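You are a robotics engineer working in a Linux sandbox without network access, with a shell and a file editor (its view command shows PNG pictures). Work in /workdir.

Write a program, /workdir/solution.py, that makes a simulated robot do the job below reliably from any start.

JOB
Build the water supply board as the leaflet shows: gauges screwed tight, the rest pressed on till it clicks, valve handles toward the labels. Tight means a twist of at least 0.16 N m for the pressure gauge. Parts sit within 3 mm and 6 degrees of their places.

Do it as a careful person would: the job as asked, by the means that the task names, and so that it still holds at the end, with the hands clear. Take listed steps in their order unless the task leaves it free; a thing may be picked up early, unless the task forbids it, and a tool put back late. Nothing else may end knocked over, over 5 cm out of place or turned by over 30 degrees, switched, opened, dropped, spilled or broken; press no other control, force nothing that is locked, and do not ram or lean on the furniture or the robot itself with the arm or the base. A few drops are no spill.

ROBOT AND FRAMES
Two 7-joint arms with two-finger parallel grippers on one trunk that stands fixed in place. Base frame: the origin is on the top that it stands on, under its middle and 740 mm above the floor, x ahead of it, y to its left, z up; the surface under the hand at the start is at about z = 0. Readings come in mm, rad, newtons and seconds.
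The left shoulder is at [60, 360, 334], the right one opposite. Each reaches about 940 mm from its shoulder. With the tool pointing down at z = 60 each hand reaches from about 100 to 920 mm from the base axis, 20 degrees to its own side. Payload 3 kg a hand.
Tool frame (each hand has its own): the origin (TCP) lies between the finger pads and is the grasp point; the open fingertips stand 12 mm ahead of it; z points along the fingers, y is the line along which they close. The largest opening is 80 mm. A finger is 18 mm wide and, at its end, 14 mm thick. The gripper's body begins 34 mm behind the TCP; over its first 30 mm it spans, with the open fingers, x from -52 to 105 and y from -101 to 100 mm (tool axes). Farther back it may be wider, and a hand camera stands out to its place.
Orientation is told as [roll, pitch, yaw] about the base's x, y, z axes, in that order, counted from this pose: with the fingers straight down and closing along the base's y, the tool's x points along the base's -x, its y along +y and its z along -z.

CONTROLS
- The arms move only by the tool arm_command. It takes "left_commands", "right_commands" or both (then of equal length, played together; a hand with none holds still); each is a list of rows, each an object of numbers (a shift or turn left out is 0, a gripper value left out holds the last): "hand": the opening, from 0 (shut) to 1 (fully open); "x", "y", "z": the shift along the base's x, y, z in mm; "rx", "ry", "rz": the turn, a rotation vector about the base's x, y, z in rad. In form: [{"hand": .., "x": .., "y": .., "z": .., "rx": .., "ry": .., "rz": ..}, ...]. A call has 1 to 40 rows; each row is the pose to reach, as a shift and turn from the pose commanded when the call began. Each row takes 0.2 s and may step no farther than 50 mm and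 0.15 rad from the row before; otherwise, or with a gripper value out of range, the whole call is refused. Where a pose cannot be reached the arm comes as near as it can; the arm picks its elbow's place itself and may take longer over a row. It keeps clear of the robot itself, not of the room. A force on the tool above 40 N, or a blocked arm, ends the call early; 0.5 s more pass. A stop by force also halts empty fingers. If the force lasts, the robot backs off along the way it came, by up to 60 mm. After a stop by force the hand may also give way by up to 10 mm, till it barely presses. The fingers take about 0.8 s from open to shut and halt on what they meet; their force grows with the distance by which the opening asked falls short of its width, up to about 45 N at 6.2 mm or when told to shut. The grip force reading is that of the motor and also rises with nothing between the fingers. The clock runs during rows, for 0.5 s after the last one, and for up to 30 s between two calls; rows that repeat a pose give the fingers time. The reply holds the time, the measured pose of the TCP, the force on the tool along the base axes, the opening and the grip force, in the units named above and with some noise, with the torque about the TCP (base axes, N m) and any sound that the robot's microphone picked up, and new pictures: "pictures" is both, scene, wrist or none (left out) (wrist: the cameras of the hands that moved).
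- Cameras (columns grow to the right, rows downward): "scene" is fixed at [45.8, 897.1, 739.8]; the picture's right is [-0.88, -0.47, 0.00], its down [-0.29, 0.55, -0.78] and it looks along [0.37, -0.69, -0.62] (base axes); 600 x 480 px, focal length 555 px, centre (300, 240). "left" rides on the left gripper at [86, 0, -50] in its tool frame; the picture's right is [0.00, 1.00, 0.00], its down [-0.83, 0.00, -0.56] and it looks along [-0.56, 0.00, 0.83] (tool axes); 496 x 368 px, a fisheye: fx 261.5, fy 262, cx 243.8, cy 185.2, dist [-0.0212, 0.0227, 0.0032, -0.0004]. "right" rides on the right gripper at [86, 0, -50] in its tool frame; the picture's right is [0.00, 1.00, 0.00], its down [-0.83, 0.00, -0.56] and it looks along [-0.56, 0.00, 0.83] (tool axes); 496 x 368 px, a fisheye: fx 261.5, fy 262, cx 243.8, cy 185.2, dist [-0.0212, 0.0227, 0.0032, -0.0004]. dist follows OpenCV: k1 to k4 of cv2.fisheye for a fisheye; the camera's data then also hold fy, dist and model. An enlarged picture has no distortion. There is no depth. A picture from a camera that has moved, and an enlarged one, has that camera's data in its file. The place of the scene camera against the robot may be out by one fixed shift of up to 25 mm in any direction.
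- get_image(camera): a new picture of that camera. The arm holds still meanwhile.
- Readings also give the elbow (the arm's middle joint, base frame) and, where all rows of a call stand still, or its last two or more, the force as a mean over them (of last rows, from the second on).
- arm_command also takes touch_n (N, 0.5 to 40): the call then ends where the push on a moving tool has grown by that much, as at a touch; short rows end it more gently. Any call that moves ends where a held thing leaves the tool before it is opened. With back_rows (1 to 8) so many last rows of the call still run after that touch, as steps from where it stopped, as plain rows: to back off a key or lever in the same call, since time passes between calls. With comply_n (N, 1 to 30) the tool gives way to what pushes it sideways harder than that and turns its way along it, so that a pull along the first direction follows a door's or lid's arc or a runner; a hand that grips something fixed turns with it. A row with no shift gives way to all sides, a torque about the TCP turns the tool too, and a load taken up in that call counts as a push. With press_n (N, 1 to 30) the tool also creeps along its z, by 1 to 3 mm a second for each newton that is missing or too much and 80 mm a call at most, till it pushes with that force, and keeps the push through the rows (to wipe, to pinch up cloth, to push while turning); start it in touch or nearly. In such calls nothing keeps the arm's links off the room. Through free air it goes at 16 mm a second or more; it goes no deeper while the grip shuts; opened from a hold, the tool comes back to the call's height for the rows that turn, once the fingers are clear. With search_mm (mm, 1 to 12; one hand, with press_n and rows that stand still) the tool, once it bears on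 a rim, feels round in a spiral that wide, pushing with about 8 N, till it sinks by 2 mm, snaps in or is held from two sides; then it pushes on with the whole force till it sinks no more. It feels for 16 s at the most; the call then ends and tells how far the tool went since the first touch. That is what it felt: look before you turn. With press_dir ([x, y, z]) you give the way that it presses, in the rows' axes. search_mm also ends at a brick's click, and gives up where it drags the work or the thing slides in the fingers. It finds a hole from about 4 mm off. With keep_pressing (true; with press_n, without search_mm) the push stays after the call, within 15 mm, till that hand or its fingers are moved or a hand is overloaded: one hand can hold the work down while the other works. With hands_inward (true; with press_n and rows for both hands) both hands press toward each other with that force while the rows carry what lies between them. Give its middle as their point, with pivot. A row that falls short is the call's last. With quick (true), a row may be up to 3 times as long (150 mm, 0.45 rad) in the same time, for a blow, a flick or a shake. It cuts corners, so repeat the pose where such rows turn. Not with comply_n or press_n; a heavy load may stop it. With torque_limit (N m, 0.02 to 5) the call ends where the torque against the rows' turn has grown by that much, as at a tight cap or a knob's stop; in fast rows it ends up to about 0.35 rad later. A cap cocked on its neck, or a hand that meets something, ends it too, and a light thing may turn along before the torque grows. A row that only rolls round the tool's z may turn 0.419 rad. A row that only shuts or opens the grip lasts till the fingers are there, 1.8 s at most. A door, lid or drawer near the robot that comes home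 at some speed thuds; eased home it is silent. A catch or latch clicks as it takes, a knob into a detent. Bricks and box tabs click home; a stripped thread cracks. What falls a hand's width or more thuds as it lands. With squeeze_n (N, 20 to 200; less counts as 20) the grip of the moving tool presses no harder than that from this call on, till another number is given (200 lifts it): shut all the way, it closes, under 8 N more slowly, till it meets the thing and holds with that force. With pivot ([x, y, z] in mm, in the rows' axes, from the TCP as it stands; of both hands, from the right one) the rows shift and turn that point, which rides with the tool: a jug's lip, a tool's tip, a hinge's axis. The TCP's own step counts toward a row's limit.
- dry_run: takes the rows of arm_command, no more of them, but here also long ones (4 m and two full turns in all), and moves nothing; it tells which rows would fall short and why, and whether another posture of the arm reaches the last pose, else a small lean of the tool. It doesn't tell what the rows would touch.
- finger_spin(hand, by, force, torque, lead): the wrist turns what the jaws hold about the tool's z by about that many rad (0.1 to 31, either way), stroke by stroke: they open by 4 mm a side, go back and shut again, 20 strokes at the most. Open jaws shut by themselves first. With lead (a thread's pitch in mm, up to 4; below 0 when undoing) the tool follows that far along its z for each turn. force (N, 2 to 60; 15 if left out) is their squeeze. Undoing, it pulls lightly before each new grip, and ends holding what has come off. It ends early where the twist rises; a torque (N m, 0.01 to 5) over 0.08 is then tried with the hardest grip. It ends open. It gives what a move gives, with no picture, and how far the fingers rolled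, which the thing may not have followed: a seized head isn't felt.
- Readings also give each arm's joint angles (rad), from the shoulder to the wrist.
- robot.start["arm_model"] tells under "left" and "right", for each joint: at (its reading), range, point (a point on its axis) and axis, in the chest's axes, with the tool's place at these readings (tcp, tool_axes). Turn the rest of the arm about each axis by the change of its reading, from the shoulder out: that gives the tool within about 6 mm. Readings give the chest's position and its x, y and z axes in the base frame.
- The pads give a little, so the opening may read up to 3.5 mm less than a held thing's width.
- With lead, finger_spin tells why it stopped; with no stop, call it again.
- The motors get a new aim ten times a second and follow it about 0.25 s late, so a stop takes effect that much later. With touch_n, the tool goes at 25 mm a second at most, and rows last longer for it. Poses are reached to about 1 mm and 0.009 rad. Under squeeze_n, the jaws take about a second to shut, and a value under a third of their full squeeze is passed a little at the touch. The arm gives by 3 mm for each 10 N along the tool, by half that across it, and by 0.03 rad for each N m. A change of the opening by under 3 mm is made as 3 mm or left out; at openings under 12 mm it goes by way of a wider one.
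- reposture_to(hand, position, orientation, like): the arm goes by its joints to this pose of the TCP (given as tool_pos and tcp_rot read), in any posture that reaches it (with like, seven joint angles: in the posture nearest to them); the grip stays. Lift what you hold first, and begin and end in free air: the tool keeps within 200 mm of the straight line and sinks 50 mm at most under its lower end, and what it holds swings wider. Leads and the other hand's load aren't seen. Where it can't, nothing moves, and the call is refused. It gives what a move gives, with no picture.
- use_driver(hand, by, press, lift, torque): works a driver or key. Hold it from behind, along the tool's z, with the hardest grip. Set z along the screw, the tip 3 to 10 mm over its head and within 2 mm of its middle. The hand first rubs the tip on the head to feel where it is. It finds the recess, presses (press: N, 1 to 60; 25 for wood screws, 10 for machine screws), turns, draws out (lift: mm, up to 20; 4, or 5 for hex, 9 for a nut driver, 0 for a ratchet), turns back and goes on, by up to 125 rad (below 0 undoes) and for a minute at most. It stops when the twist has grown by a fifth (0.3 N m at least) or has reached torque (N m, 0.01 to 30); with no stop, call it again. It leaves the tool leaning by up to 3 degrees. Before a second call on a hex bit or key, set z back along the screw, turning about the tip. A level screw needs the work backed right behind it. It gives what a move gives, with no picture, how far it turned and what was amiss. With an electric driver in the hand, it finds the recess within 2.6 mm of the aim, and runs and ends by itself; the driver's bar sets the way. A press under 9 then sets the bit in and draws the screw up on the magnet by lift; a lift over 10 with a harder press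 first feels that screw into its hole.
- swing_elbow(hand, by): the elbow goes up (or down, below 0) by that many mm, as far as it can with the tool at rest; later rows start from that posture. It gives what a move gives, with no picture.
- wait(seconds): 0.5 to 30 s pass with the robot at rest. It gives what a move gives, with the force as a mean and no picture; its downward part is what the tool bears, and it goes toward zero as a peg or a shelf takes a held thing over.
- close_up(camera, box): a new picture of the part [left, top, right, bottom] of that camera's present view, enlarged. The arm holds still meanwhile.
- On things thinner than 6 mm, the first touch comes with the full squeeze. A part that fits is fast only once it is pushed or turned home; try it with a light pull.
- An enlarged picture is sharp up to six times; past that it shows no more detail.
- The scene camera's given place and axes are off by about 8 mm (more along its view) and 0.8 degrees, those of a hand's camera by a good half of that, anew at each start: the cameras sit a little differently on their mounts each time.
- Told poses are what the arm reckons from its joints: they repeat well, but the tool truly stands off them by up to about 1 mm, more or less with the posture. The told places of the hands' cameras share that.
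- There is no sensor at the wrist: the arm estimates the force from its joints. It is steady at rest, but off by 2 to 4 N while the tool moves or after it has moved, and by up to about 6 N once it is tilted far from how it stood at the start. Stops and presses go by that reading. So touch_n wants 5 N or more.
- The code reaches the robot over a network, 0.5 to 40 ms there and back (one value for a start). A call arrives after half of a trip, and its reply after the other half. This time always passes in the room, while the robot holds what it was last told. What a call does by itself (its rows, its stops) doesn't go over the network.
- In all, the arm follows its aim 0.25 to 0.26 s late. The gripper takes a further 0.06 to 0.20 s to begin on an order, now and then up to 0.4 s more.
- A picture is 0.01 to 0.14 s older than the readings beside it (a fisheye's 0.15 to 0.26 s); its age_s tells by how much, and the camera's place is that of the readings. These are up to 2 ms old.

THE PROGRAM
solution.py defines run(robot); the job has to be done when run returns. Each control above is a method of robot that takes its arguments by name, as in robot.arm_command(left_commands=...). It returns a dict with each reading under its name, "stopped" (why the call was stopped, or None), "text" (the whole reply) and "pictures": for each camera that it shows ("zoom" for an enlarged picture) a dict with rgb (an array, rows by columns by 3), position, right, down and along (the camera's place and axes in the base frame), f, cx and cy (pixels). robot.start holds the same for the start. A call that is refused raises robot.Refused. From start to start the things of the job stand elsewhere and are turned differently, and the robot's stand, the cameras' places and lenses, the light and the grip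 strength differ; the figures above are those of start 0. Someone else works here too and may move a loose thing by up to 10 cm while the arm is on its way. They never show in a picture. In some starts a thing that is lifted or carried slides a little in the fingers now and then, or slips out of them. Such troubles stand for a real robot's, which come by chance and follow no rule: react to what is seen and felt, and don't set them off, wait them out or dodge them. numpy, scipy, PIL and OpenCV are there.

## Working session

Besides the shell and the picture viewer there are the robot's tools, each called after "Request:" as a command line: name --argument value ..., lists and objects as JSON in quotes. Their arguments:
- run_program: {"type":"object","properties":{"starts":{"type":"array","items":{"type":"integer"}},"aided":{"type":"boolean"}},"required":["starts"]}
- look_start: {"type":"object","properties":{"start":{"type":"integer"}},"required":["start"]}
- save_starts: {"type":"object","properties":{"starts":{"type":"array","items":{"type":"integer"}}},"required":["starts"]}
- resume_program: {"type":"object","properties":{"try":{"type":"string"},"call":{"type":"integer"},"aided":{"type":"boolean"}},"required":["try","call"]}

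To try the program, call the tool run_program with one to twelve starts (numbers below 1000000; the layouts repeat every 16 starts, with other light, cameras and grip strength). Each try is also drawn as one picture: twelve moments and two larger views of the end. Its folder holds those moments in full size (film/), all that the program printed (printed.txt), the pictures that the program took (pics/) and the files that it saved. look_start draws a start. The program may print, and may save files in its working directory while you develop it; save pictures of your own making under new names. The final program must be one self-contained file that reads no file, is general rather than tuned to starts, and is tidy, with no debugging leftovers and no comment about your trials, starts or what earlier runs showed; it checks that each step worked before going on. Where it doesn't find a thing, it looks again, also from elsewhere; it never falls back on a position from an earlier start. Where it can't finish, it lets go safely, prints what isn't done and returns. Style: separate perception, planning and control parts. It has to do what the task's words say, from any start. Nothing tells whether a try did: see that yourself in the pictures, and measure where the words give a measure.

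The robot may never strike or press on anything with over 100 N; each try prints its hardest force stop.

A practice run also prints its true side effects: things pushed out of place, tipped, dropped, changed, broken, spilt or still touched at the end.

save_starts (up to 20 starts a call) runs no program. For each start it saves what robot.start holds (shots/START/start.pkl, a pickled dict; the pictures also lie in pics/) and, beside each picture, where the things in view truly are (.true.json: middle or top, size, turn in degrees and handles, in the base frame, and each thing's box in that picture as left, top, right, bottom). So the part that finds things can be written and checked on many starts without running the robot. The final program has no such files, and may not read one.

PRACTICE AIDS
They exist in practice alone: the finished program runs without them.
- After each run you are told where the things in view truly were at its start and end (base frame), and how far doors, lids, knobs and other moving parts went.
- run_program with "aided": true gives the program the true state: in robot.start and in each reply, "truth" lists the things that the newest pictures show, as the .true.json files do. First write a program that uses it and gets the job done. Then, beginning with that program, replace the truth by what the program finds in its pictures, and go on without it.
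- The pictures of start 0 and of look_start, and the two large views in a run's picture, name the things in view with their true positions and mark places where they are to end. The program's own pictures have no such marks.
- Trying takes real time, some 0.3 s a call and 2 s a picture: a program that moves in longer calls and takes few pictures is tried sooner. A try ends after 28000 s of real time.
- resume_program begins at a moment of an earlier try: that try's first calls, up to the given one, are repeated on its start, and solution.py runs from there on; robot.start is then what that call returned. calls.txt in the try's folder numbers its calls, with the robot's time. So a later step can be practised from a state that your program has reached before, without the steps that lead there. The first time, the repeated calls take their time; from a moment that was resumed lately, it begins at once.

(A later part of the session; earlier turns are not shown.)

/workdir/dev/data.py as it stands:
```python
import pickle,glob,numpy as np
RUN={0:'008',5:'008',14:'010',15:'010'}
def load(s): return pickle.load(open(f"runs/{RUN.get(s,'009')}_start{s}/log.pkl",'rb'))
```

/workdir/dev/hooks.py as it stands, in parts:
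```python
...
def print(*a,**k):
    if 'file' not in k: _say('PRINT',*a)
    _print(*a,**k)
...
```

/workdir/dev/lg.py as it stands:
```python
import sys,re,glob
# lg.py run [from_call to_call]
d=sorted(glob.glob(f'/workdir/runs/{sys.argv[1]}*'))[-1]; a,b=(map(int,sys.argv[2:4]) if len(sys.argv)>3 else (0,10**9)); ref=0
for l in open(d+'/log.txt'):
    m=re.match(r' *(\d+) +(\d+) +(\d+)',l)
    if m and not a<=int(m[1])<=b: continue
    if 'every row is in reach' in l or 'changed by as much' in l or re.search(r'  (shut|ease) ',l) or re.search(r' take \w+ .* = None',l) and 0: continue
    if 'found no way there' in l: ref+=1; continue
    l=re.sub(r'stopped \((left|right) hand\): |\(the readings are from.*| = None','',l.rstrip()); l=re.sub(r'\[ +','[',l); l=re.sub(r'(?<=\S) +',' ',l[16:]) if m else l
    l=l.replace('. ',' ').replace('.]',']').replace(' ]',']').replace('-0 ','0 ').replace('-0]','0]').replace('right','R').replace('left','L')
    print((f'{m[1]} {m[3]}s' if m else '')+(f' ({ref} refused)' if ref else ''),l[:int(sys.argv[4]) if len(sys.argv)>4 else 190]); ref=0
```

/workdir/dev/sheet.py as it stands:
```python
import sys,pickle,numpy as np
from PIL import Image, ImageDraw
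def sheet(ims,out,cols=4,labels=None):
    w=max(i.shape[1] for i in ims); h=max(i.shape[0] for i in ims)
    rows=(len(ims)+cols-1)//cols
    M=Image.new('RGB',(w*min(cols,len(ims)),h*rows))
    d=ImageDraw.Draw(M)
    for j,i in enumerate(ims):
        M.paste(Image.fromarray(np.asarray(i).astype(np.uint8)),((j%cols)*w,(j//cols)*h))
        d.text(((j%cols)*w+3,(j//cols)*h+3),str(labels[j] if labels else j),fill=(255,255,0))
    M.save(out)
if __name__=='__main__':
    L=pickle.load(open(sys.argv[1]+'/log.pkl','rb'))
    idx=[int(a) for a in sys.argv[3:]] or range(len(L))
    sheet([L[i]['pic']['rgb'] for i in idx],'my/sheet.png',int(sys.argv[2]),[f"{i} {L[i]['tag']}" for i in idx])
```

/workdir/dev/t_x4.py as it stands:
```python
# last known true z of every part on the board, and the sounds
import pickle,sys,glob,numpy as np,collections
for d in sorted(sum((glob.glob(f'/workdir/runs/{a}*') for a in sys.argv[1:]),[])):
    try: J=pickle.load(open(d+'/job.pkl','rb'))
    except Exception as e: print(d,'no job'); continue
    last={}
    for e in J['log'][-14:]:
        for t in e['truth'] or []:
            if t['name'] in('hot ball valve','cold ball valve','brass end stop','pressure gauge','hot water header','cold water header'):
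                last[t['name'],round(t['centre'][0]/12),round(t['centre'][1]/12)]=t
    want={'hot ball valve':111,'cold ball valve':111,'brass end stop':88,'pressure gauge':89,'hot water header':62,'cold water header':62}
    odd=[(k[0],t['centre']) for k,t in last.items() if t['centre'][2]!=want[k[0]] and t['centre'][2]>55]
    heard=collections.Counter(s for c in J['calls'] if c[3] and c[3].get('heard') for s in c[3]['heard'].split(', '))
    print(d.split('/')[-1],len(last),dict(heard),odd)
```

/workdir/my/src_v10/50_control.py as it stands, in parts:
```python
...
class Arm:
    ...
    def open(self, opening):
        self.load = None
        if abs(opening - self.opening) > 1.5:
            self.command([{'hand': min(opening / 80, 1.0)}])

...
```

Request:
run_program --starts '[40,56,72,73,77,62,63,46,48,59,45,79]' --aided true

```text
start 40: the program ran to its end; ended at 1962 s after 1248 calls; force stops 2, the hardest at 40 N; side effects: none; picture: runs/037_start40/film.png
truly, at the start (base frame, mm): cold water header middle [533.0, -352.0, 32.0], turned 159.0 degrees; hot water header middle [325.0, -196.0, 32.0], turned 0.0 degrees; pressure gauge middle [312.0, 530.0, 22.0], turned 104.0 degrees; pressure gauge middle [465.0, -7.0, 22.0], turned 169.0 degrees; cold ball valve middle [327.0, 297.0, 24.0], turned 43.0 degrees; cold ball valve middle [234.0, 314.0, 21.0], turned 166.0 degrees; hot ball valve middle [476.0, 107.0, 19.0], turned 16.0 degrees; hot ball valve middle [480.0, 536.0, 15.0], turned -163.0 degrees; brass end stop middle [516.0, 216.0, 12.0], turned 69.0 degrees; brass end stop middle [615.0, 363.0, 12.0], turned -7.0 degrees; leaflet middle [639.0, 45.0, 193.0], turned -90.0 degrees; fitting pegboard middle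 [367.0, 377.0, 10.0], turned -90.0 degrees; leaflet middle [991.0, -175.0, 233.0], turned 90.0 degrees; panel schedule middle [991.0, 265.0, 233.0], turned 90.0 degrees
truly, at the end (base frame, mm): cold water header middle [274.0, 45.0, 62.0], turned -90.0 degrees; hot water header middle [386.0, 45.0, 62.0], turned -90.0 degrees; pressure gauge middle [386.0, 163.0, 89.0], turned -129.0 degrees; pressure gauge middle [274.0, 163.0, 89.0], turned 69.0 degrees; cold ball valve middle [266.0, -27.0, 111.0], turned -90.0 degrees; cold ball valve middle [266.0, 93.0, 111.0], turned -90.0 degrees; cold ball valve middle [266.0, -87.0, 111.0], turned -89.0 degrees; hot ball valve middle [378.0, 93.0, 111.0], turned -91.0 degrees; hot ball valve middle [378.0, -27.0, 111.0], turned -91.0 degrees; brass end stop middle [386.0, -87.0, 88.0], turned 123.0 degrees; brass end stop middle [386.0, 33.0, 88.0], turned -125.0 degrees; brass end stop middle [274.0, 33.0, 88.0], turned 39.0 degrees
Setback: the end stop slipped out of the left hand.
Setback: the gauge slipped out of the left hand.
Setback: a part has popped out of its catch.
The water supply board is built.

start 56: the program ran to its end; ended at 1985 s after 1266 calls; force stops 2, the hardest at 40 N; side effects: none; picture: runs/037_start56/film.png
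truly, at the start (base frame, mm): cold water header middle [533.0, -352.0, 32.0], turned 159.0 degrees; hot water header middle [325.0, -196.0, 32.0], turned 0.0 degrees; pressure gauge middle [312.0, 530.0, 22.0], turned 104.0 degrees; pressure gauge middle [465.0, -7.0, 22.0], turned 169.0 degrees; cold ball valve middle [327.0, 297.0, 24.0], turned 43.0 degrees; cold ball valve middle [183.0, 192.0, 15.0], turned 21.0 degrees; cold ball valve middle [234.0, 314.0, 21.0], turned 166.0 degrees; hot ball valve middle [476.0, 107.0, 19.0], turned 16.0 degrees; hot ball valve middle [480.0, 536.0, 15.0], turned -163.0 degrees; brass end stop middle [516.0, 216.0, 12.0], turned 69.0 degrees; brass end stop middle [615.0, 363.0, 12.0], turned -7.0 degrees; brass end stop middle [119.0, 171.0, 12.0], turned -155.0 degrees; leaflet middle [639.0, 45.0, 193.0], turned -90.0 degrees; fitting pegboard middle [367.0, 377.0, 10.0], turned -90.0 degrees; leaflet middle [991.0, -175.0, 233.0], turned 90.0 degrees; panel schedule middle [991.0, 265.0, 233.0], turned 90.0 degrees
truly, at the end (base frame, mm): cold water header middle [274.0, 45.0, 62.0], turned -90.0 degrees; hot water header middle [386.0, 45.0, 62.0], turned -90.0 degrees; pressure gauge middle [386.0, 163.0, 89.0], turned -86.0 degrees; pressure gauge middle [274.0, 163.0, 89.0], turned -43.0 degrees; cold ball valve middle [266.0, -27.0, 111.0], turned -91.0 degrees; cold ball valve middle [266.0, 93.0, 111.0], turned -90.0 degrees; cold ball valve middle [266.0, -87.0, 111.0], turned -89.0 degrees; hot ball valve middle [378.0, -27.0, 111.0], turned -89.0 degrees; hot ball valve middle [378.0, 93.0, 111.0], turned -91.0 degrees; brass end stop middle [386.0, -87.0, 88.0], turned 142.0 degrees; brass end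 stop middle [274.0, 33.0, 88.0], turned -16.0 degrees; brass end stop middle [386.0, 33.0, 88.0], turned 162.0 degrees
Setback: the red valve slipped out of the left hand.
Setback: the end stop slipped out of the right hand.
Setback: the end stop slipped out of the left hand.
Setback: the right hand touched something on its way to the end stop.
The water supply board is built.

start 72: the program ran to its end; ended at 1588 s after 1015 calls; force stops 2, the hardest at 40 N; side effects: none; picture: runs/037_start72/film.png
truly, at the start (base frame, mm): cold water header middle [533.0, -352.0, 32.0], turned 159.0 degrees; hot water header middle [325.0, -196.0, 32.0], turned 0.0 degrees; pressure gauge middle [312.0, 530.0, 22.0], turned 104.0 degrees; pressure gauge middle [465.0, -7.0, 22.0], turned 169.0 degrees; cold ball valve middle [327.0, 297.0, 24.0], turned 43.0 degrees; cold ball valve middle [183.0, 192.0, 15.0], turned 21.0 degrees; cold ball valve middle [234.0, 314.0, 21.0], turned 166.0 degrees; hot ball valve middle [476.0, 107.0, 19.0], turned 16.0 degrees; hot ball valve middle [480.0, 536.0, 15.0], turned -163.0 degrees; brass end stop middle [516.0, 216.0, 12.0], turned 69.0 degrees; brass end stop middle [615.0, 363.0, 12.0], turned -7.0 degrees; leaflet middle [639.0, 45.0, 193.0], turned -90.0 degrees; fitting pegboard middle [367.0, 377.0, 10.0], turned -90.0 degrees
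truly, at the end (base frame, mm): cold water header middle [274.0, 45.0, 62.0], turned -90.0 degrees; hot water header middle [386.0, 45.0, 62.0], turned -90.0 degrees; pressure gauge middle [386.0, 163.0, 89.0], turned -67.0 degrees; pressure gauge middle [274.0, 163.0, 89.0], turned -148.0 degrees; cold ball valve middle [266.0, -27.0, 111.0], turned -90.0 degrees; cold ball valve middle [266.0, 93.0, 111.0], turned -90.0 degrees; cold ball valve middle [266.0, -87.0, 111.0], turned -89.0 degrees; hot ball valve middle [378.0, 93.0, 111.0], turned -90.0 degrees; hot ball valve middle [378.0, -26.0, 111.0], turned -92.0 degrees; brass end stop middle [386.0, 33.0, 88.0], turned 120.0 degrees; brass end stop middle [274.0, 33.0, 88.0], turned 12.0 degrees; brass end stop middle [386.0, -87.0, 88.0], turned 38.0 degrees
The water supply board is built.

start 73: the program ran to its end; ended at 1929 s after 1193 calls; force stops 1, the hardest at 43 N; side effects: none; picture: runs/037_start73/film.png
truly, at the start (base frame, mm): cold water header middle [454.0, -488.0, 32.0], turned -11.0 degrees; hot water header middle [385.0, -356.0, 32.0], turned 3.0 degrees; pressure gauge middle [530.0, 315.0, 22.0], turned 93.0 degrees; pressure gauge middle [469.0, 93.0, 24.0], turned 179.0 degrees; cold ball valve middle [255.0, 379.0, 15.0], turned 154.0 degrees; cold ball valve middle [379.0, 178.0, 24.0], turned 127.0 degrees; cold ball valve middle [722.0, 243.0, 15.0], turned 13.0 degrees; hot ball valve middle [307.0, 148.0, 24.0], turned -120.0 degrees; hot ball valve middle [150.0, 229.0, 15.0], turned -117.0 degrees; brass end stop middle [465.0, 389.0, 12.0], turned -71.0 degrees; brass end stop middle [586.0, 192.0, 12.0], turned -140.0 degrees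; brass end stop middle [511.0, -6.0, 12.0], turned -71.0 degrees; leaflet middle [639.0, -105.0, 193.0], turned -90.0 degrees; fitting pegboard middle [346.0, 225.0, 10.0], turned -92.0 degrees
truly, at the end (base frame, mm): cold water header middle [274.0, -105.0, 62.0], turned -90.0 degrees; hot water header middle [386.0, -105.0, 62.0], turned -90.0 degrees; pressure gauge middle [386.0, 13.0, 89.0], turned 171.0 degrees; pressure gauge middle [274.0, 13.0, 89.0], turned 44.0 degrees; cold ball valve middle [266.0, -177.0, 111.0], turned -91.0 degrees; cold ball valve middle [266.0, -57.0, 111.0], turned -87.0 degrees; cold ball valve middle [266.0, -237.0, 111.0], turned -90.0 degrees; hot ball valve middle [378.0, -57.0, 111.0], turned -91.0 degrees; hot ball valve middle [378.0, -177.0, 111.0], turned -91.0 degrees; brass end stop middle [274.0, -117.0, 88.0], turned -14.0 degrees; brass end stop middle [386.0, -237.0, 88.0], turned -162.0 degrees; brass end stop middle [386.0, -117.0, 88.0], turned 69.0 degrees
Setback: the right arm was stopped: stopped (right hand): the force on the tool passed its limit at 43 N (the readings are from after the stop); the commanded pose is now the measured one.
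Setback: the right hand shut to 11 mm on the gauge.
Setback: the gauge has moved.
The water supply board is built.

start 77: the program ran to its end; ended at 1860 s after 1219 calls; force stops 2, the hardest at 40 N; side effects: none; picture: runs/037_start77/film.png
truly, at the start (base frame, mm): 
truly, at the end (base frame, mm): cold water header middle [274.0, -105.0, 62.0], turned -90.0 degrees; hot water header middle [386.0, -105.0, 62.0], turned -90.0 degrees; pressure gauge middle [274.0, 13.0, 89.0], turned 76.0 degrees; pressure gauge middle [386.0, 13.0, 89.0], turned 140.0 degrees; cold ball valve middle [266.0, -57.0, 111.0], turned -90.0 degrees; cold ball valve middle [266.0, -177.0, 111.0], turned -90.0 degrees; cold ball valve middle [266.0, -237.0, 111.0], turned -92.0 degrees; hot ball valve middle [378.0, -57.0, 111.0], turned -91.0 degrees; hot ball valve middle [378.0, -177.0, 111.0], turned -91.0 degrees; brass end stop middle [274.0, -117.0, 88.0], turned -128.0 degrees; brass end stop middle [386.0, -237.0, 88.0], turned 177.0 degrees; brass end stop middle [386.0, -117.0, 88.0], turned 72.0 degrees
Setback: the end stop slipped out of the right hand.
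Setback: the end stop is no longer where it was.
The water supply board is built.

start 62: the program ran to its end; ended at 2110 s after 1400 calls; force stops 2, the hardest at 40 N; side effects: none; picture: runs/037_start62/film.png
truly, at the start (base frame, mm): cold water header middle [457.0, -470.0, 32.0], turned 14.0 degrees; hot water header middle [455.0, -359.0, 32.0], turned -2.0 degrees; pressure gauge middle [588.0, 162.0, 22.0], turned 174.0 degrees; pressure gauge middle [305.0, 419.0, 22.0], turned -167.0 degrees; cold ball valve middle [330.0, 216.0, 29.0], turned -31.0 degrees; cold ball valve middle [10.0, 191.0, 15.0], turned 167.0 degrees; cold ball valve middle [318.0, 130.0, 20.0], turned -112.0 degrees; hot ball valve middle [189.0, 101.0, 22.0], turned -153.0 degrees; hot ball valve middle [306.0, 300.0, 24.0], turned 29.0 degrees; brass end stop middle [517.0, 63.0, 12.0], turned -95.0 degrees; brass end stop middle [481.0, 224.0, 21.0], turned 18.0 degrees; leaflet middle [639.0, -105.0, 193.0], turned -90.0 degrees; fitting pegboard middle [365.0, 240.0, 10.0], turned -90.0 degrees
truly, at the end (base frame, mm): cold water header middle [274.0, -105.0, 62.0], turned -90.0 degrees; hot water header middle [386.0, -105.0, 62.0], turned -90.0 degrees; pressure gauge middle [386.0, 13.0, 89.0], turned 125.0 degrees; pressure gauge middle [274.0, 13.0, 89.0], turned -50.0 degrees; cold ball valve middle [266.0, -177.0, 111.0], turned -89.0 degrees; cold ball valve middle [266.0, -237.0, 111.0], turned -88.0 degrees; cold ball valve middle [266.0, -57.0, 111.0], turned -91.0 degrees; hot ball valve middle [378.0, -57.0, 111.0], turned -92.0 degrees; hot ball valve middle [378.0, -177.0, 111.0], turned -91.0 degrees; brass end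 stop middle [386.0, -117.0, 88.0], turned 49.0 degrees; brass end stop middle [386.0, -237.0, 88.0], turned -104.0 degrees; brass end stop middle [274.0, -117.0, 88.0], turned -71.0 degrees
Setback: no end stop was found.
Setback: no end stop was found.
The water supply board is built.

start 63: the program ran to its end; ended at 1597 s after 987 calls; force stops 3, the hardest at 42 N; side effects: none; picture: runs/037_start63/film.png
truly, at the start (base frame, mm): cold water header middle [317.0, -478.0, 32.0], turned 145.0 degrees; hot water header middle [358.0, -299.0, 32.0], turned 171.0 degrees; pressure gauge middle [645.0, 378.0, 22.0], turned -49.0 degrees; cold ball valve middle [322.0, 205.0, 24.0], turned -177.0 degrees; cold ball valve middle [514.0, 527.0, 15.0], turned 60.0 degrees; cold ball valve middle [464.0, 283.0, 24.0], turned -36.0 degrees; hot ball valve middle [267.0, 304.0, 24.0], turned 134.0 degrees; hot ball valve middle [468.0, 97.0, 21.0], turned 9.0 degrees; brass end stop middle [410.0, 338.0, 21.0], turned 132.0 degrees; brass end stop middle [176.0, 285.0, 12.0], turned 12.0 degrees; brass end stop middle [493.0, 362.0, 21.0], turned -152.0 degrees; leaflet middle [639.0, -55.0, 193.0], turned -90.0 degrees; fitting pegboard middle [365.0, 290.0, 10.0], turned -90.0 degrees; leaflet middle [991.0, -275.0, 233.0], turned 90.0 degrees
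truly, at the end (base frame, mm): cold water header middle [274.0, -55.0, 62.0], turned -90.0 degrees; hot water header middle [386.0, -55.0, 62.0], turned -90.0 degrees; pressure gauge middle [386.0, 63.0, 89.0], turned 133.0 degrees; cold ball valve middle [266.0, -7.0, 111.0], turned -91.0 degrees; cold ball valve middle [265.0, -187.0, 111.0], turned -89.0 degrees; hot ball valve middle [378.0, -127.0, 111.0], turned -89.0 degrees; hot ball valve middle [378.0, -7.0, 111.0], turned -91.0 degrees; brass end stop middle [386.0, -67.0, 88.0], turned 167.0 degrees; brass end stop middle [274.0, -67.0, 88.0], turned 165.0 degrees; brass end stop middle [386.0, -187.0, 88.0], turned 29.0 degrees
Setback: a part has popped out of its catch.
The water supply board is built.

start 46: the program ran to its end; ended at 1762 s after 1111 calls; force stops 1, the hardest at 40 N; side effects: none; picture: runs/037_start46/film.png
truly, at the start (base frame, mm): cold water header middle [457.0, -471.0, 32.0], turned 14.0 degrees; hot water header middle [455.0, -359.0, 32.0], turned -2.0 degrees; pressure gauge middle [589.0, 162.0, 22.0], turned 174.0 degrees; pressure gauge middle [305.0, 419.0, 22.0], turned -167.0 degrees; cold ball valve middle [330.0, 216.0, 29.0], turned -31.0 degrees; cold ball valve middle [10.0, 191.0, 15.0], turned 167.0 degrees; cold ball valve middle [318.0, 130.0, 20.0], turned -112.0 degrees; hot ball valve middle [189.0, 101.0, 22.0], turned -153.0 degrees; hot ball valve middle [306.0, 300.0, 24.0], turned 29.0 degrees; brass end stop middle [106.0, 107.0, 12.0], turned -133.0 degrees; brass end stop middle [517.0, 63.0, 12.0], turned -96.0 degrees; brass end stop middle [481.0, 224.0, 21.0], turned 18.0 degrees; leaflet middle [639.0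, -105.0, 193.0], turned -90.0 degrees; fitting pegboard middle [365.0, 240.0, 10.0], turned -90.0 degrees; leaflet middle [991.0, -325.0, 233.0], turned 90.0 degrees
truly, at the end (base frame, mm): cold water header middle [274.0, -105.0, 62.0], turned -90.0 degrees; hot water header middle [386.0, -105.0, 62.0], turned -90.0 degrees; pressure gauge middle [386.0, 13.0, 89.0], turned 131.0 degrees; pressure gauge middle [274.0, 13.0, 89.0], turned -28.0 degrees; cold ball valve middle [266.0, -177.0, 111.0], turned -91.0 degrees; cold ball valve middle [266.0, -237.0, 111.0], turned -91.0 degrees; cold ball valve middle [266.0, -57.0, 111.0], turned -92.0 degrees; hot ball valve middle [378.0, -57.0, 111.0], turned -90.0 degrees; hot ball valve middle [378.0, -177.0, 111.0], turned -91.0 degrees; brass end stop middle [386.0, -237.0, 88.0], turned -166.0 degrees; brass end stop middle [386.0, -117.0, 88.0], turned 172.0 degrees; brass end stop middle [274.0, -117.0, 88.0], turned -72.0 degrees
The water supply board is built.

start 48: the program ran to its end; ended at 1569 s after 992 calls; force stops 4, the hardest at 40 N; side effects: none; picture: runs/037_start48/film.png
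truly, at the start (base frame, mm): cold water header middle [452.0, -402.0, 32.0], turned 165.0 degrees; hot water header middle [364.0, -288.0, 32.0], turned 7.0 degrees; pressure gauge middle [605.0, 272.0, 22.0], turned -132.0 degrees; pressure gauge middle [475.0, 1.0, 22.0], turned 123.0 degrees; cold ball valve middle [198.0, 202.0, 15.0], turned -139.0 degrees; cold ball valve middle [488.0, 562.0, 15.0], turned 15.0 degrees; cold ball valve middle [234.0, 273.0, 21.0], turned 121.0 degrees; hot ball valve middle [654.0, 354.0, 15.0], turned 101.0 degrees; hot ball valve middle [335.0, 355.0, 24.0], turned 141.0 degrees; brass end stop middle [293.0, 279.0, 21.0], turned 141.0 degrees; brass end stop middle [296.0, 504.0, 12.0], turned -116.0 degrees; brass end stop middle [522.0, 182.0, 12.0], turned -107.0 degrees; leaflet middle [639.0, -4.0, 193.0], turned -91.0 degrees; fitting pegboard middle [365.0, 340.0, 10.0], turned -90.0 degrees
truly, at the end (base frame, mm): cold water header middle [274.0, -5.0, 62.0], turned -90.0 degrees; hot water header middle [386.0, -5.0, 62.0], turned -90.0 degrees; pressure gauge middle [386.0, 113.0, 89.0], turned 163.0 degrees; pressure gauge middle [274.0, 113.0, 89.0], turned -112.0 degrees; cold ball valve middle [266.0, 43.0, 111.0], turned -90.0 degrees; cold ball valve middle [266.0, -137.0, 111.0], turned -91.0 degrees; cold ball valve middle [266.0, -77.0, 111.0], turned -91.0 degrees; hot ball valve middle [378.0, -77.0, 111.0], turned -91.0 degrees; hot ball valve middle [378.0, 43.0, 111.0], turned -89.0 degrees; brass end stop middle [274.0, -17.0, 88.0], turned -131.0 degrees; brass end stop middle [386.0, -137.0, 88.0], turned 29.0 degrees; brass end stop middle [386.0, -17.0, 88.0], turned 74.0 degrees
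The water supply board is built.

start 59: the program ran to its end; ended at 2086 s after 1381 calls; force stops 3, the hardest at 40 N; side effects: none; picture: runs/037_start59/film.png
truly, at the start (base frame, mm): cold water header middle [395.0, -411.0, 32.0], turned -177.0 degrees; hot water header middle [370.0, -277.0, 32.0], turned -11.0 degrees; pressure gauge middle [458.0, 162.0, 22.0], turned 70.0 degrees; pressure gauge middle [481.0, -8.0, 22.0], turned -28.0 degrees; cold ball valve middle [379.0, 240.0, 21.0], turned -148.0 degrees; cold ball valve middle [465.0, 304.0, 24.0], turned 153.0 degrees; cold ball valve middle [555.0, 346.0, 15.0], turned 34.0 degrees; hot ball valve middle [254.0, 498.0, 15.0], turned -132.0 degrees; hot ball valve middle [236.0, 285.0, 21.0], turned 105.0 degrees; brass end stop middle [367.0, 459.0, 17.0], turned 86.0 degrees; brass end stop middle [454.0, 435.0, 21.0], turned 117.0 degrees; brass end stop middle [523.0, 201.0, 12.0], turned -92.0 degrees; leaflet middle [639.0, -5.0, 193.0], turned -90.0 degrees; fitting pegboard middle [365.0, 340.0, 10.0], turned -90.0 degrees
truly, at the end (base frame, mm): cold water header middle [274.0, -5.0, 62.0], turned -90.0 degrees; hot water header middle [386.0, -5.0, 62.0], turned -90.0 degrees; pressure gauge middle [274.0, 113.0, 89.0], turned 75.0 degrees; pressure gauge middle [386.0, 113.0, 89.0], turned 168.0 degrees; cold ball valve middle [266.0, 43.0, 111.0], turned -93.0 degrees; cold ball valve middle [265.0, -137.0, 111.0], turned -91.0 degrees; cold ball valve middle [266.0, -77.0, 111.0], turned -92.0 degrees; hot ball valve middle [378.0, -77.0, 111.0], turned -91.0 degrees; hot ball valve middle [378.0, 43.0, 111.0], turned -91.0 degrees;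 brass end stop middle [386.0, -17.0, 88.0], turned -73.0 degrees; brass end stop middle [274.0, -17.0, 88.0], turned 55.0 degrees; brass end stop middle [386.0, -137.0, 88.0], turned 177.0 degrees
Setback: the blue valve is no longer where it was.
Setback: no end stop was found.
The water supply board is built.

start 45: the program ran to its end; ended at 1802 s after 1142 calls; force stops 2, the hardest at 40 N; side effects: none; picture: runs/037_start45/film.png
truly, at the start (base frame, mm): 
truly, at the end (base frame, mm): cold water header middle [274.0, -105.0, 62.0], turned -90.0 degrees; hot water header middle [386.0, -105.0, 62.0], turned -90.0 degrees; pressure gauge middle [274.0, 13.0, 89.0], turned -82.0 degrees; pressure gauge middle [386.0, 13.0, 89.0], turned 141.0 degrees; cold ball valve middle [266.0, -57.0, 111.0], turned -90.0 degrees; cold ball valve middle [266.0, -177.0, 111.0], turned -90.0 degrees; cold ball valve middle [266.0, -237.0, 111.0], turned -91.0 degrees; hot ball valve middle [378.0, -57.0, 111.0], turned -91.0 degrees; hot ball valve middle [378.0, -177.0, 111.0], turned -90.0 degrees; brass end stop middle [386.0, -237.0, 88.0], turned 161.0 degrees; brass end stop middle [386.0, -117.0, 88.0], turned 151.0 degrees; brass end stop middle [274.0, -117.0, 88.0], turned -30.0 degrees
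Setback: the end stop is no longer where it was.
Setback: the end stop is no longer where it was.
The water supply board is built.

start 79: the program ran to its end; ended at 1490 s after 933 calls; force stops 1, the hardest at 40 N; side effects: none; picture: runs/037_start79/film.png
truly, at the start (base frame, mm): cold water header middle [317.0, -478.0, 32.0], turned 145.0 degrees; hot water header middle [358.0, -299.0, 32.0], turned 171.0 degrees; pressure gauge middle [645.0, 378.0, 22.0], turned -49.0 degrees; pressure gauge middle [107.0, 106.0, 22.0], turned -99.0 degrees; cold ball valve middle [322.0, 205.0, 24.0], turned -177.0 degrees; cold ball valve middle [514.0, 527.0, 15.0], turned 60.0 degrees; cold ball valve middle [464.0, 283.0, 24.0], turned -36.0 degrees; hot ball valve middle [267.0, 304.0, 24.0], turned 134.0 degrees; hot ball valve middle [468.0, 97.0, 21.0], turned 9.0 degrees; brass end stop middle [410.0, 338.0, 21.0], turned 132.0 degrees; brass end stop middle [176.0, 285.0, 12.0], turned 12.0 degrees; brass end stop middle [493.0, 362.0, 21.0], turned -152.0 degrees; leaflet middle [639.0, -55.0, 193.0], turned -90.0 degrees; fitting pegboard middle [365.0, 290.0, 10.0], turned -90.0 degrees; leaflet middle [991.0, -275.0, 233.0], turned 90.0 degrees
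truly, at the end (base frame, mm): cold water header middle [274.0, -55.0, 62.0], turned -90.0 degrees; hot water header middle [386.0, -55.0, 62.0], turned -90.0 degrees; pressure gauge middle [386.0, 63.0, 89.0], turned -99.0 degrees; pressure gauge middle [274.0, 63.0, 89.0], turned -136.0 degrees; cold ball valve middle [266.0, -7.0, 111.0], turned -89.0 degrees; cold ball valve middle [266.0, -187.0, 111.0], turned -90.0 degrees; cold ball valve middle [266.0, -127.0, 111.0], turned -87.0 degrees; hot ball valve middle [378.0, -127.0, 111.0], turned -89.0 degrees; hot ball valve middle [378.0, -7.0, 111.0], turned -91.0 degrees; brass end stop middle [386.0, -67.0, 88.0], turned 180.0 degrees; brass end stop middle [274.0, -67.0, 88.0], turned 164.0 degrees; brass end stop middle [386.0, -187.0, 88.0], turned 0.0 degrees
The water supply board is built.
```

```bash
cd /workdir; export OMP_NUM_THREADS=1; ls runs | tail -14 | tr '\n' ' '; python dev/t_x4.py 037 | cut -c1-250; grep -n -E "heard: .*pop" runs/037*/log.txt | cut -c1-200
```

```text
036_start77 036_start78 037_start40 037_start45 037_start46 037_start48 037_start56 037_start59 037_start62 037_start63 037_start72 037_start73 037_start77 037_start79 037_start40 12 {'snap': 12, 'thud': 1, 'pop': 2} []
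037_start45 12 {'snap': 10} []
037_start46 12 {'snap': 10} []
037_start48 12 {'snap': 10} []
037_start56 12 {'snap': 10, 'thud': 1} []
037_start59 12 {'snap': 10} []
037_start62 12 {'snap': 10} []
037_start63 13 {'snap': 11, 'pop': 1} [('hot ball valve', [377.0, -127.0, 112.0])]
037_start72 12 {'snap': 11, 'pop': 1} []
037_start73 12 {'snap': 10} []
037_start77 12 {'snap': 10} []
037_start79 12 {'snap': 10} []
runs/037_start40/log.txt:279: 845  1328  2170     [arm_command] stopped: stopped in row 5 (left hand): the force on the tool changed by as much as was asked; the commanded pose now lies on the row's l
runs/037_start40/log.txt:289: 854  1342  2187     [arm_command] heard: pop
runs/037_start63/log.txt:121: 400   634  1190     [finger_spin] stopped: it has come off its thread and is still held heard: pop heard: pop | fingers rolled: 1.379 | strokes: 2 | stopped: it has come 
runs/037_start72/log.txt:261: 652  1005  1741     [arm_command] stopped: stopped in row 5 (left hand): the force on the tool changed by as much as was asked; the commanded pose now lies on the row's l
```

```bash
cd /workdir; export OMP_NUM_THREADS=1; python dev/lg.py 037_start40 842 900 170 | grep -v "^[0-9]* [0-9]*s *q "; echo; python dev/lg.py 037_start63 380 440 190
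```

```text
842 2165s     feel L [388.6 167.8 101.8]t0 = 9.27 at [388.4 167.9 111.1] F[-0.1 -1.2 1.6] w47.4
845 2170s     feel L [385.1 164.3 101.8]t0 = 3.78 at [385.3 164.1 105.6] F[-1.6 0.6 2.1] w47.4
846 2174s    press L 8 2 at [385.5 164.1 105.6] F[-3 3 7.6] w47.4
847 2176s    [arm_command] heard: snap
850 2179s    inspect L gauge on the red header = ([385.2 163.1 67.2]t0 [385.7 163.7 71.4]t0) err[-0.8 0.1 -3.8] tilt 0/0 askew -0.0 high 4.3 #45
850 2179s    screw_in L gauge on the red header [385.7 163.7 71.4]t0
852 2182s      feel L [385.7 163.7 106.4]t0 = 0.66 at [385.3 163.6 105.9] F[0.7 -0.2 2.2] w60.3
853 2184s     take L <gauge [386, 164, 93] t0> UP w48+12 at[0 0 35] m21.8 at [385.5 163.8 106] F[0.6 0 2.7] w47.4
854 2187s      [arm_command] heard: pop
854 2188s     press L 8 1.60 at [386.2 163.6 105.5] F[-5.1 3.2 14.8] w47.4
855 2260s      [finger_spin] stops so far: 1, the hardest at 40 N | fingers rolled: 18.675 | strokes: 7
856 2281s      [finger_spin] stopped: the twist at the wrist rose to the torque asked for stops so far: 1, the hardest at 40 N | fingers rolled: 0.209 | strokes: 2 | stopped: the t
856 2281s     screw L 30 0.30 = (18.88 True) at [386.1 163.9 105.1] F[-0.4 0.8 0.9] w71.3
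858 2283s   fit gauge on the red header !! a part has popped out of its catch
858 2283s   PRINT Setback: a part has popped out of its catch.
859 2283s   refasten
859 2283s    come_back end stop on stub 2 of the red header
864 2288s    inspect L end stop on stub 2 of the red header = ([387.1 32.4 72.7]t0 [387 32.5 72]t0) err[1.1 -0.6 -0.9] tilt 0/0 askew -0.0 high -0.7 #46
864 2288s    push_home L end stop on stub 2 of the red header [387.1 32.4 72.7]t0 5
867 2291s     feel L [387.1 32.4 112.7]t0 = 3.87 at [386.5 32.4 116.5] F[0.2 0.1 3] w0.0
868 2294s      [arm_command] heard: snap
868 2294s     press L 30 2 at [387 32 115.4] F[-7.8 8.6 30.1] w0.0
873 2298s   fit gauge on the red header
873 2298s    come_back gauge on the red header
878 2302s    inspect L gauge on the red header = ([386.5 163.2 67.2]t0 [386.2 163.2 67.1]t0) err[0.5 0.2 0.2] tilt 0/0 askew 0.0 high -0.0 #47
879 2303s   clear_board
879 2304s   fit blue valve on stub 1 of the blue header
879 2304s    fetch blue valve on stub 1 of the blue header
879 2308s     examine <blue valve [184, 191, 15] t94> R
891 2331s     = <blue valve [184, 193, 15] t94> err[0.7 0.8 0] tilt 94/94 c0.82
891 2331s     pick_up

382 1091s    set_on L gauge on the blue header
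383 1092s      check_grip L = ( True) UP w48+12 at[0.1 0.2 34.6] m21.8 err[0 0.3 -0.1] tilt 0/0 #17 s0.62 d[0 0.2 0.4] r[0 0 0]
383 1092s     sight_seat L gauge on the blue header = [274.4 63.7 67.1]t0 off[-0.2 0.1 0] #18 s0.63 d[-0.2 0.1 0] r[0 0 0]
386 1095s     feel L [279.3 62.1 101.6]t0 = 9.18 at [279.2 62.5 110.8] F[0.7 -0.4 -1.6] w47.2
389 1099s     feel L [274.4 63.4 101.6]t0 = 4.00 at [274.1 63.2 105.6] F[3.1 1.3 0.2] w47.0
390 1102s    press L 8 2 at [274.3 63.3 105.4] F[-7 4.5 10.2] w47.0
390 1102s       q [-0.54, -0.31, 1.66, 2.78, 0.78, 0.45, -1.44] lock 0.92
394 1106s    inspect L gauge on the blue header = ([274.4 63.6 67.1]t0 [274.6 63.9 71]t0) err[0.4 0.6 -3.9] tilt 0/0 askew 0.0 high 4.0 #20
394 1106s    screw_in L gauge on the blue header [274.6 63.9 71]t0
396 1108s      feel L [274.6 63.9 106]t0 = 0.13 at [274.5 63.8 106] F[0.8 -0.6 -1.1] w60.2
397 1110s     take L <gauge [275, 64, 93] t0> UP w48+12 at[0 0 35] m21.8 at [274.3 63.8 106] F[0.8 -0.2 -1] w47.0
398 1113s     press L 8 1.60 at [274.4 63.8 105.9] F[-2.8 3.3 9.8] w47.0
398 1113s        q [-0.53, -0.29, 1.64, 2.79, 0.75, 0.43, -1.42] lock 1.00
399 1175s      [finger_spin] fingers rolled: 13.369 | strokes: 6
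400 1190s      [finger_spin] stopped: it has come off its thread and is still held heard: pop heard: pop | fingers rolled: 1.379 | strokes: 2 | stopped: it has come off its thread and is still held
400 1190s     screw L 30 0.30 = (14.75 False) at [275 63.3 102.6] F[0.4 3.1 8.9] w47.2
403 1193s   fit gauge on the blue header !! a part has popped out of its catch
403 1193s   PRINT Setback: a part has popped out of its catch.
404 1194s   refasten
404 1194s    come_back end stop on stub 2 of the blue header
409 1198s    inspect L end stop on stub 2 of the blue header = ([274.7 -66.9 72.6]t0 [274.7 -66.8 73.1]t0) err[0.7 0.1 -1] tilt 0/0 askew -0.0 high 0.6 #21
409 1198s    push_home L end stop on stub 2 of the blue header [274.7 -66.9 72.6]t0 3
412 1201s     feel L [274.8 -66.9 112.6]t0 = 4.15 at [275.3 -67.6 116.6] F[-0.3 -0.7 -1.2] w0.0
413 1203s      [arm_command] stopped: stopped in row 4 (L hand): the force on the tool passed its limit at 40 N 
413 1203s     press L 30 2 at [275.5 -67.2 115.3] F[1.5 -1.3 -1.3] w0.0
413 1203s        q [0.38, 0.26, 0.68, 2.46, -0.35, 0.5, -0.48] lock 0.11
416 1205s   fit gauge on the blue header
416 1205s    come_back gauge on the blue header
422 1211s    inspect L gauge on the blue header = ([275 63.6 67.1]t0 [275.1 64 67.8]t0) err[1 0.6 -0.9] tilt 0/0 askew 0.0 high 0.8 #22
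422 1211s    screw_in L gauge on the blue header [275.1 64 67.8]t0
424 1214s      feel L [275.1 64 102.8]t0 = 0.63 at [274.6 64.1 103.2] F[0.9 0 0] w59.9
425 1216s     take L <gauge [275, 64, 90] t0> UP w48+12 at[0 0 35] m10.0 at [274.9 64.1 103.2] F[0 0.1 0.2] w47.0
426 1217s      [arm_command] stopped: stopped in row 3 (L hand): the force on the tool passed its limit at 42 N 
426 1217s     press L 8 1.60 at [274.8 64 103.1] F[-0.6 3.6 6.3] w47.0
426 1217s        q [-0.59, -0.16, 1.65, 2.81, 0.48, 0.36, -1.23] lock 1.00
427 1261s      [finger_spin] stopped: the twist at the wrist rose to the torque asked for stops so far: 2, the hardest at 42 N | fingers rolled: 3.822 | strokes: 5 | stopped: the twist at the wrist ro
427 1261s     screw L 30 0.30 = (3.82 True) at [274.6 63.5 100.1] F[0.8 0 -0.9] w71.3
430 1264s    inspect L gauge on the blue header = ([274 63.5 67.1]t0 [273.8 63.3 67.4]t0) err[0 0.5 0.1] tilt 0/0 askew 0.0 high 0.4 #23
431 1266s   clear_board
431 1266s   fit end stop on stub 2 of the red header
431 1266s    fetch end stop on stub 2 of the red header
431 1266s     examine <end stop [411, 339, 21] t90> R
```

```bash
cd /workdir; export OMP_NUM_THREADS=1; grep -n Setback runs/037_start{73,62,59,45,56,77}/log.txt | cut -c1-170; n=$(grep -m1 "Setback: the right arm" runs/037_start73/log.txt | awk '{print $1}'); python dev/lg.py 037_start73 $((n-40)) $((n+110)) 230
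```

```text
runs/037_start73/log.txt:33: 250   354   925  PRINT Setback: the right arm was stopped: stopped (right hand): the force on the tool passed its limit at 43 N (the readings
runs/037_start73/log.txt:138: 445   653  1288  PRINT Setback: the right hand shut to 11 mm on the gauge.
runs/037_start73/log.txt:146: 463   682  1312  PRINT Setback: the gauge has moved.
runs/037_start62/log.txt:185: 514   798  1472  PRINT Setback: no end stop was found.
runs/037_start62/log.txt:191: 660   961  1723  PRINT Setback: no end stop was found.
runs/037_start59/log.txt:24: 227   302  1052  PRINT Setback: the blue valve is no longer where it was.
runs/037_start59/log.txt:191: 682  1033  2000  PRINT Setback: no end stop was found.
runs/037_start45/log.txt:195: 540   845  1465  PRINT Setback: the end stop is no longer where it was.
runs/037_start45/log.txt:202: 575   915  1587  PRINT Setback: the end stop is no longer where it was.
runs/037_start56/log.txt:35: 240   335   967  PRINT Setback: the red valve slipped out of the left hand.
runs/037_start56/log.txt:187: 525   840  1505  PRINT Setback: the end stop slipped out of the right hand.
runs/037_start56/log.txt:252: 700  1111  1825  PRINT Setback: the end stop slipped out of the left hand.
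runs/037_start56/log.txt:265: 754  1197  1938  PRINT Setback: the right hand touched something on its way to the end stop.
runs/037_start77/log.txt:188: 523   816  1502  PRINT Setback: the end stop slipped out of the right hand.
runs/037_start77/log.txt:197: 734  1095  1936  PRINT Setback: the end stop is no longer where it was.
211 774s      recheck L <end stop [511, -5, 12] t90> err[-0.9 1.2 0.2] tilt 90/90 #0 s0.90 d[-1.3 0.6 0] r[0 0 0.7]
213 777s       feel L [504.6 -4.1 20.7]t22 = 0.20 at [504.5 -4 20.9] F[0.3 0.2 -0.4] w54.1
214 778s      take L <end stop [510, -5, 12] t90> side w31+12 at[8.6 -5.5 15.5] m4.4 SKEW at [504.5 -4 20.7] F[1.6 1.1 0.5] w35.4
216 782s      check_grip L = ( True) side w35+12 at[9 -6 17.5] m4.4 err[-0.8 1.1 -0.6] tilt 90/90 #1 s0.92 d[0.9 0.8 -0.5] r[0 0 0]
216 782s     put_down L
217 783s      check_grip L = ( True) side w35+12 at[9 -5.9 17.4] m4.4 err[-1 1.2 -0.6] tilt 90/90 #2 s0.91 d[-0.1 0.1 0] r[0 0 0]
224 805s      feel L [632.3 365.2 14.6]t10 = 7.58 at [632.9 366.2 22.1] F[1.6 0.4 1] w35.4
226 809s   fit blue header
226 809s    fetch blue header
226 811s     examine <blue header [453, -488, 32] t0> R
234 832s     = <blue header [453, -486, 32] t0> err[-1.2 1.7 0] tilt 0/0 c0.54
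234 832s     pick_up
243 843s      recheck R <blue header [453, -486, 32] t0> err[-0.7 1 -0.1] tilt 0/0 #3 s0.57 d[0.5 -0.7 -0.1] r[0 0 -0.5]
245 846s       feel R [465.1 -489.3 50.4]t20 = 1.19 at [465.8 -488.6 51] F[-1.4 -0.6 0.8] w28.1
246 847s      take R <blue header [453, -487, 32] t0> UP w16+12 at[0 -12 50.5] m18.9 at [465.9 -488.6 51] F[-0.9 -0.8 0.9] w15.9
250 925s    [reposture_to] stopped: the force on the tool passed its limit at 43 N 
250 925s   fit blue header !! the R arm was stopped: the force on the tool passed its limit at 43 N 
250 925s   PRINT Setback: the R arm was stopped: the force on the tool passed its limit at 43 N 
250 925s   put_down R
251 927s    check_grip R = ( True) UP w16+12 at[0.5 -11.5 51.6] m18.9 err[-0.9 0 -0.6] tilt 47/45 #4 s0.61 d[-2.9 -0.6 -0.4] r[-0.8 4.5 3.5]
262 972s    feel R [398.9 -482.4 43.5]t14 = 8.11 at [399.2 -482.2 51.6] F[-1.1 1.1 -4.1] w15.9
264 974s   fit blue header
264 974s    fetch blue header
264 975s     examine <blue header [411, -481, 32] t0> R
273 988s     = <blue header [410, -484, 32] t0> err[-2 0.1 0] tilt 0/0 c0.52
273 988s     pick_up
281 997s      recheck R <blue header [410, -484, 32] t0> err[-0.3 -0.3 0] tilt 0/0 #5 s0.73 d[1.7 -0.3 -0.1] r[0 0 0.2]
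283 1001s       feel R [399.8 -485.5 50.5]t20 = 1.03 at [400.4 -485.1 51.2] F[-0.6 0.2 2.1] w28.1
284 1002s      take R <blue header [412, -484, 32] t0> UP w16+12 at[0 -12 50.5] m18.9 at [400.3 -485 51.1] F[-1.5 0.3 2.2] w15.9
290 1013s    set_on R blue header
291 1014s      check_grip R = ( True) UP w16+12 at[-1.8 -11.8 51.8] m18.9 err[-0.9 -0.2 -0.9] tilt 6/0 #6 s0.63 d[-0.6 -0.2 -1.3] r[0 6.1 -0.2]
291 1014s     sight_seat R blue header = [274.5 -104.6 29.9]t0 off[0.9 -0.4 0] #7 s0.90 d[0.9 -0.4 0] r[0 0 0]
293 1017s      check_grip R = ( True) UP w16+12 at[-2.5 -11.8 51.6] m18.9 err[-0.2 0.2 -0.7] tilt 0/6 #8 s0.61 d[0.8 0 0.1] r[0 0 0]
293 1017s     sight_seat R blue header = [274.4 -105.1 29.9]t0 off[0.9 -0.9 0] #9 s0.94 d[0.9 -0.8 0] r[0 0 0.1]
296 1022s     feel R [271.9 -116.9 79.5]t14 = 8.71 at [270.6 -117 88.1] F[-1 0.3 -5.1] w15.9
297 1024s     [arm_command] heard: snap
297 1024s    press R 22 2 at [273.4 -117.1 81.3] F[-4 -6.8 18.8] w15.9
297 1024s       q [0.38, 0.03, 0.44, 2.83, 0.37, 0.48, -2.67] lock 0.20
301 1029s    inspect R blue header = ([274.7 -104.8 29.9]t0 [274.9 -105 29.7]t0) err[0.7 0.2 -0.1] tilt 0/0 askew -0.1 high -0.2 #11
302 1029s   clear_board
302 1029s   fit red header
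302 1029s    fetch red header
302 1030s     examine <red header [384, -355, 32] t0> R
310 1042s     = <red header [384, -355, 32] t0> err[-0.8 1.3 0] tilt 0/0 c0.56
310 1042s     pick_up
317 1050s      recheck R <red header [384, -355, 32] t0> err[-0.5 0.7 -0.1] tilt 0/0 #11 s0.60 d[0.3 -0.5 -0.1] r[0 0 0.3]
319 1053s       feel R [396.5 -354.7 50.4]t0 = 0.38 at [396.2 -354.8 50.2] F[-1.4 0.4 1] w27.6
320 1054s      take R <red header [385, -355, 32] t0> UP w16+12 at[0 -12 50.5] m21.8 at [396.2 -354.7 50.2] F[-1.8 0.8 0.9] w15.9
332 1086s    set_on R red header
333 1088s      check_grip R = ( True) UP w16+12 at[-0.8 -11.4 49.3] m21.8 err[1.5 -0.5 1] tilt 0/0 #12 s0.70 d[0.8 -0.6 1.2] r[0 0 0]
333 1088s     sight_seat R red header = [386.4 -105 29.9]t0 off[0.8 -1 0] #13 s0.98 d[0.8 -1.1 0] r[0 0 0]
336 1095s     feel R [385.6 -116.4 77.2]t0 = 12.97 at [385.9 -117.1 90.1] F[0.6 -1.1 -2.6] w15.9
337 1097s    press R 22 2 at [386.2 -118.4 84.9] F[-2.8 -12.8 16.9] w16.1
337 1097s       q [0.97, 0.15, -0.29, 2.7, 0.21, 0.29, -2.66] lock 0.00
341 1101s    inspect R red header = ([387 -105 29.9]t0 [386.8 -105.3 30.6]t0) err[1 0 -1.1] tilt 0/0 askew 0.1 high 0.7 #15
341 1101s    push_home R red header [386.8 -105.3 30.6]t0 2
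344 1104s     feel R [386.8 -117.5 103.6]t1 = 3.96 at [386.3 -117.6 107.5] F[-1.2 0.5 2.5] w0.0
345 1107s      [arm_command] heard: snap
345 1107s     press R 30 2 at [386.5 -117.5 106.6] F[-10 -5.7 31.4] w0.0
345 1107s        q [0.98, 0.08, -0.33, 2.71, 0.11, 0.35, -2.58] lock 0.05
351 1111s    inspect R red header = ([386.8 -105.2 29.9]t0 [386.7 -105.2 29.6]t0) err[0.8 -0.2 -0.1] tilt 0/0 askew 0.1 high -0.3 #16
352 1112s   clear_board
352 1112s   fit end stop on stub 2 of the blue header
352 1112s    fetch end stop on stub 2 of the blue header
352 1120s     examine <end stop [465, 388, 12] t90> L
```

```bash
cd /workdir; export OMP_NUM_THREADS=1; cat > dev/t_y1.py <<'E'
from lib import *
J=pickle.load(open('/workdir/runs/037_start73/job.pkl','rb'))
for n,k,a,r in J['calls']:
    if 246<=n<=253:
        print(n,k,{x:np.round(v,2).tolist() for x,v in a.items() if x in('position','like')},'->',r and (r.get('right_tool_pos'),r.get('right_force'),r.get('right_moment'),r.get('right_joint angles'),r.get('right_elbow'),r.get('time_s'),r.get('stopped') and 'STOP'))
for e in J['log']:
    if e['n'] in(251,):
        print([(t['name'],t['centre'],t.get('yaw'),t.get('tilt')) for t in e['truth']]); cv2.imwrite('/workdir/my/o.png',cv2.imdecode(e['pic']['rgb'],1)[...,::-1])
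E
cd dev; python t_y1.py | cut -c1-420
```

```text
246 arm_command {} -> ([465.9, -488.6, 51.0], [-0.9, -0.8, 0.9], [0.27, 0.22, -0.3], [0.82, 0.541, -0.885, 2.613, 0.276, 0.244, 1.497], [248.0, -252.0, 578.0], 329.3, None)
247 arm_command {} -> ([463.8, -398.0, 135.7], [-0.1, -1.1, -3.6], [0.2, 0.0, -0.32], [1.597, 0.433, -1.491, 2.667, 0.183, 0.548, 1.703], [138.0, -219.0, 618.0], 331.6, None)
248 reposture_to {'position': [387.04, -474.7, 185.48], 'like': [1.47, 0.81, -1.6, 2.52, 0.39, 1.24, 1.58]} -> ([387.3, -474.8, 185.6], [-0.1, -0.2, -3.2], [0.19, -0.03, -0.18], [1.471, 0.829, -1.604, 2.522, 0.401, 1.239, 1.571], [165.1, -137.9, 550.0], 350.3, None)
249 reposture_to {'position': [347.39, -432.94, 241.55], 'like': [1.34, 1.2, -1.71, 2.37, 0.59, 1.93, 1.46]} -> ([347.4, -433.3, 241.8], [-0.9, -2.0, -5.2], [0.21, -0.25, -0.25], [1.344, 1.185, -1.714, 2.374, 0.588, 1.923, 1.475], [205.0, -98.0, 464.2], 351.9, None)
250 reposture_to {'position': [365.58, -334.49, 273.13], 'like': [1.21, 1.58, -1.83, 2.23, 0.8, 2.62, 1.34]} -> ([364.6, -349.4, 269.0], [1.3, -12.2, -8.5], [0.02, -0.31, -0.22], [1.227, 1.522, -1.808, 2.236, 0.78, 2.524, 1.37], [242.0, -91.0, 369.0], 353.7, 'STOP')
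251 get_image {} -> (None, None, None, None, None, None, None)
252 reposture_to {'position': [383.8, -334.49, 242.24], 'like': [1.16, 0.95, -1.49, 2.17, 0.72, 2.28, 0.97]} -> ([383.3, -334.4, 242.0], [-1.3, -2.6, -3.8], [0.08, -0.44, -0.24], [1.159, 0.908, -1.484, 2.183, 0.71, 2.25, 0.991], [237.1, -160.8, 523.0], 361.7, None)
253 reposture_to {'position': [421.35, -257.1, 279.29], 'like': [1.09, 0.37, -1.17, 2.11, 0.65, 2.03, 0.56]} -> ([421.3, -256.8, 279.6], [-0.5, -2.1, -4.2], [0.05, -0.31, -0.22], [1.072, 0.349, -1.155, 2.115, 0.648, 2.016, 0.574], [193.0, -274.0, 620.0], 363.4, None)
[('cold water header', [355.0, -330.0, 264.0], -82.0, 45), ('hot water header', [385.0, -356.0, 32.0], 3.0, 0), ('pressure gauge', [530.0, 315.0, 22.0], 93.0, 0), ('pressure gauge', [469.0, 93.0, 24.0], 179.0, 91), ('cold ball valve', [255.0, 379.0, 15.0], 154.0, 94), ('cold ball valve', [379.0, 178.0, 24.0], 127.0, 94), ('cold ball valve', [722.0, 243.0, 15.0], 13.0, 94), ('hot ball valve', [307.0, 148.0, 24.0], -12
```

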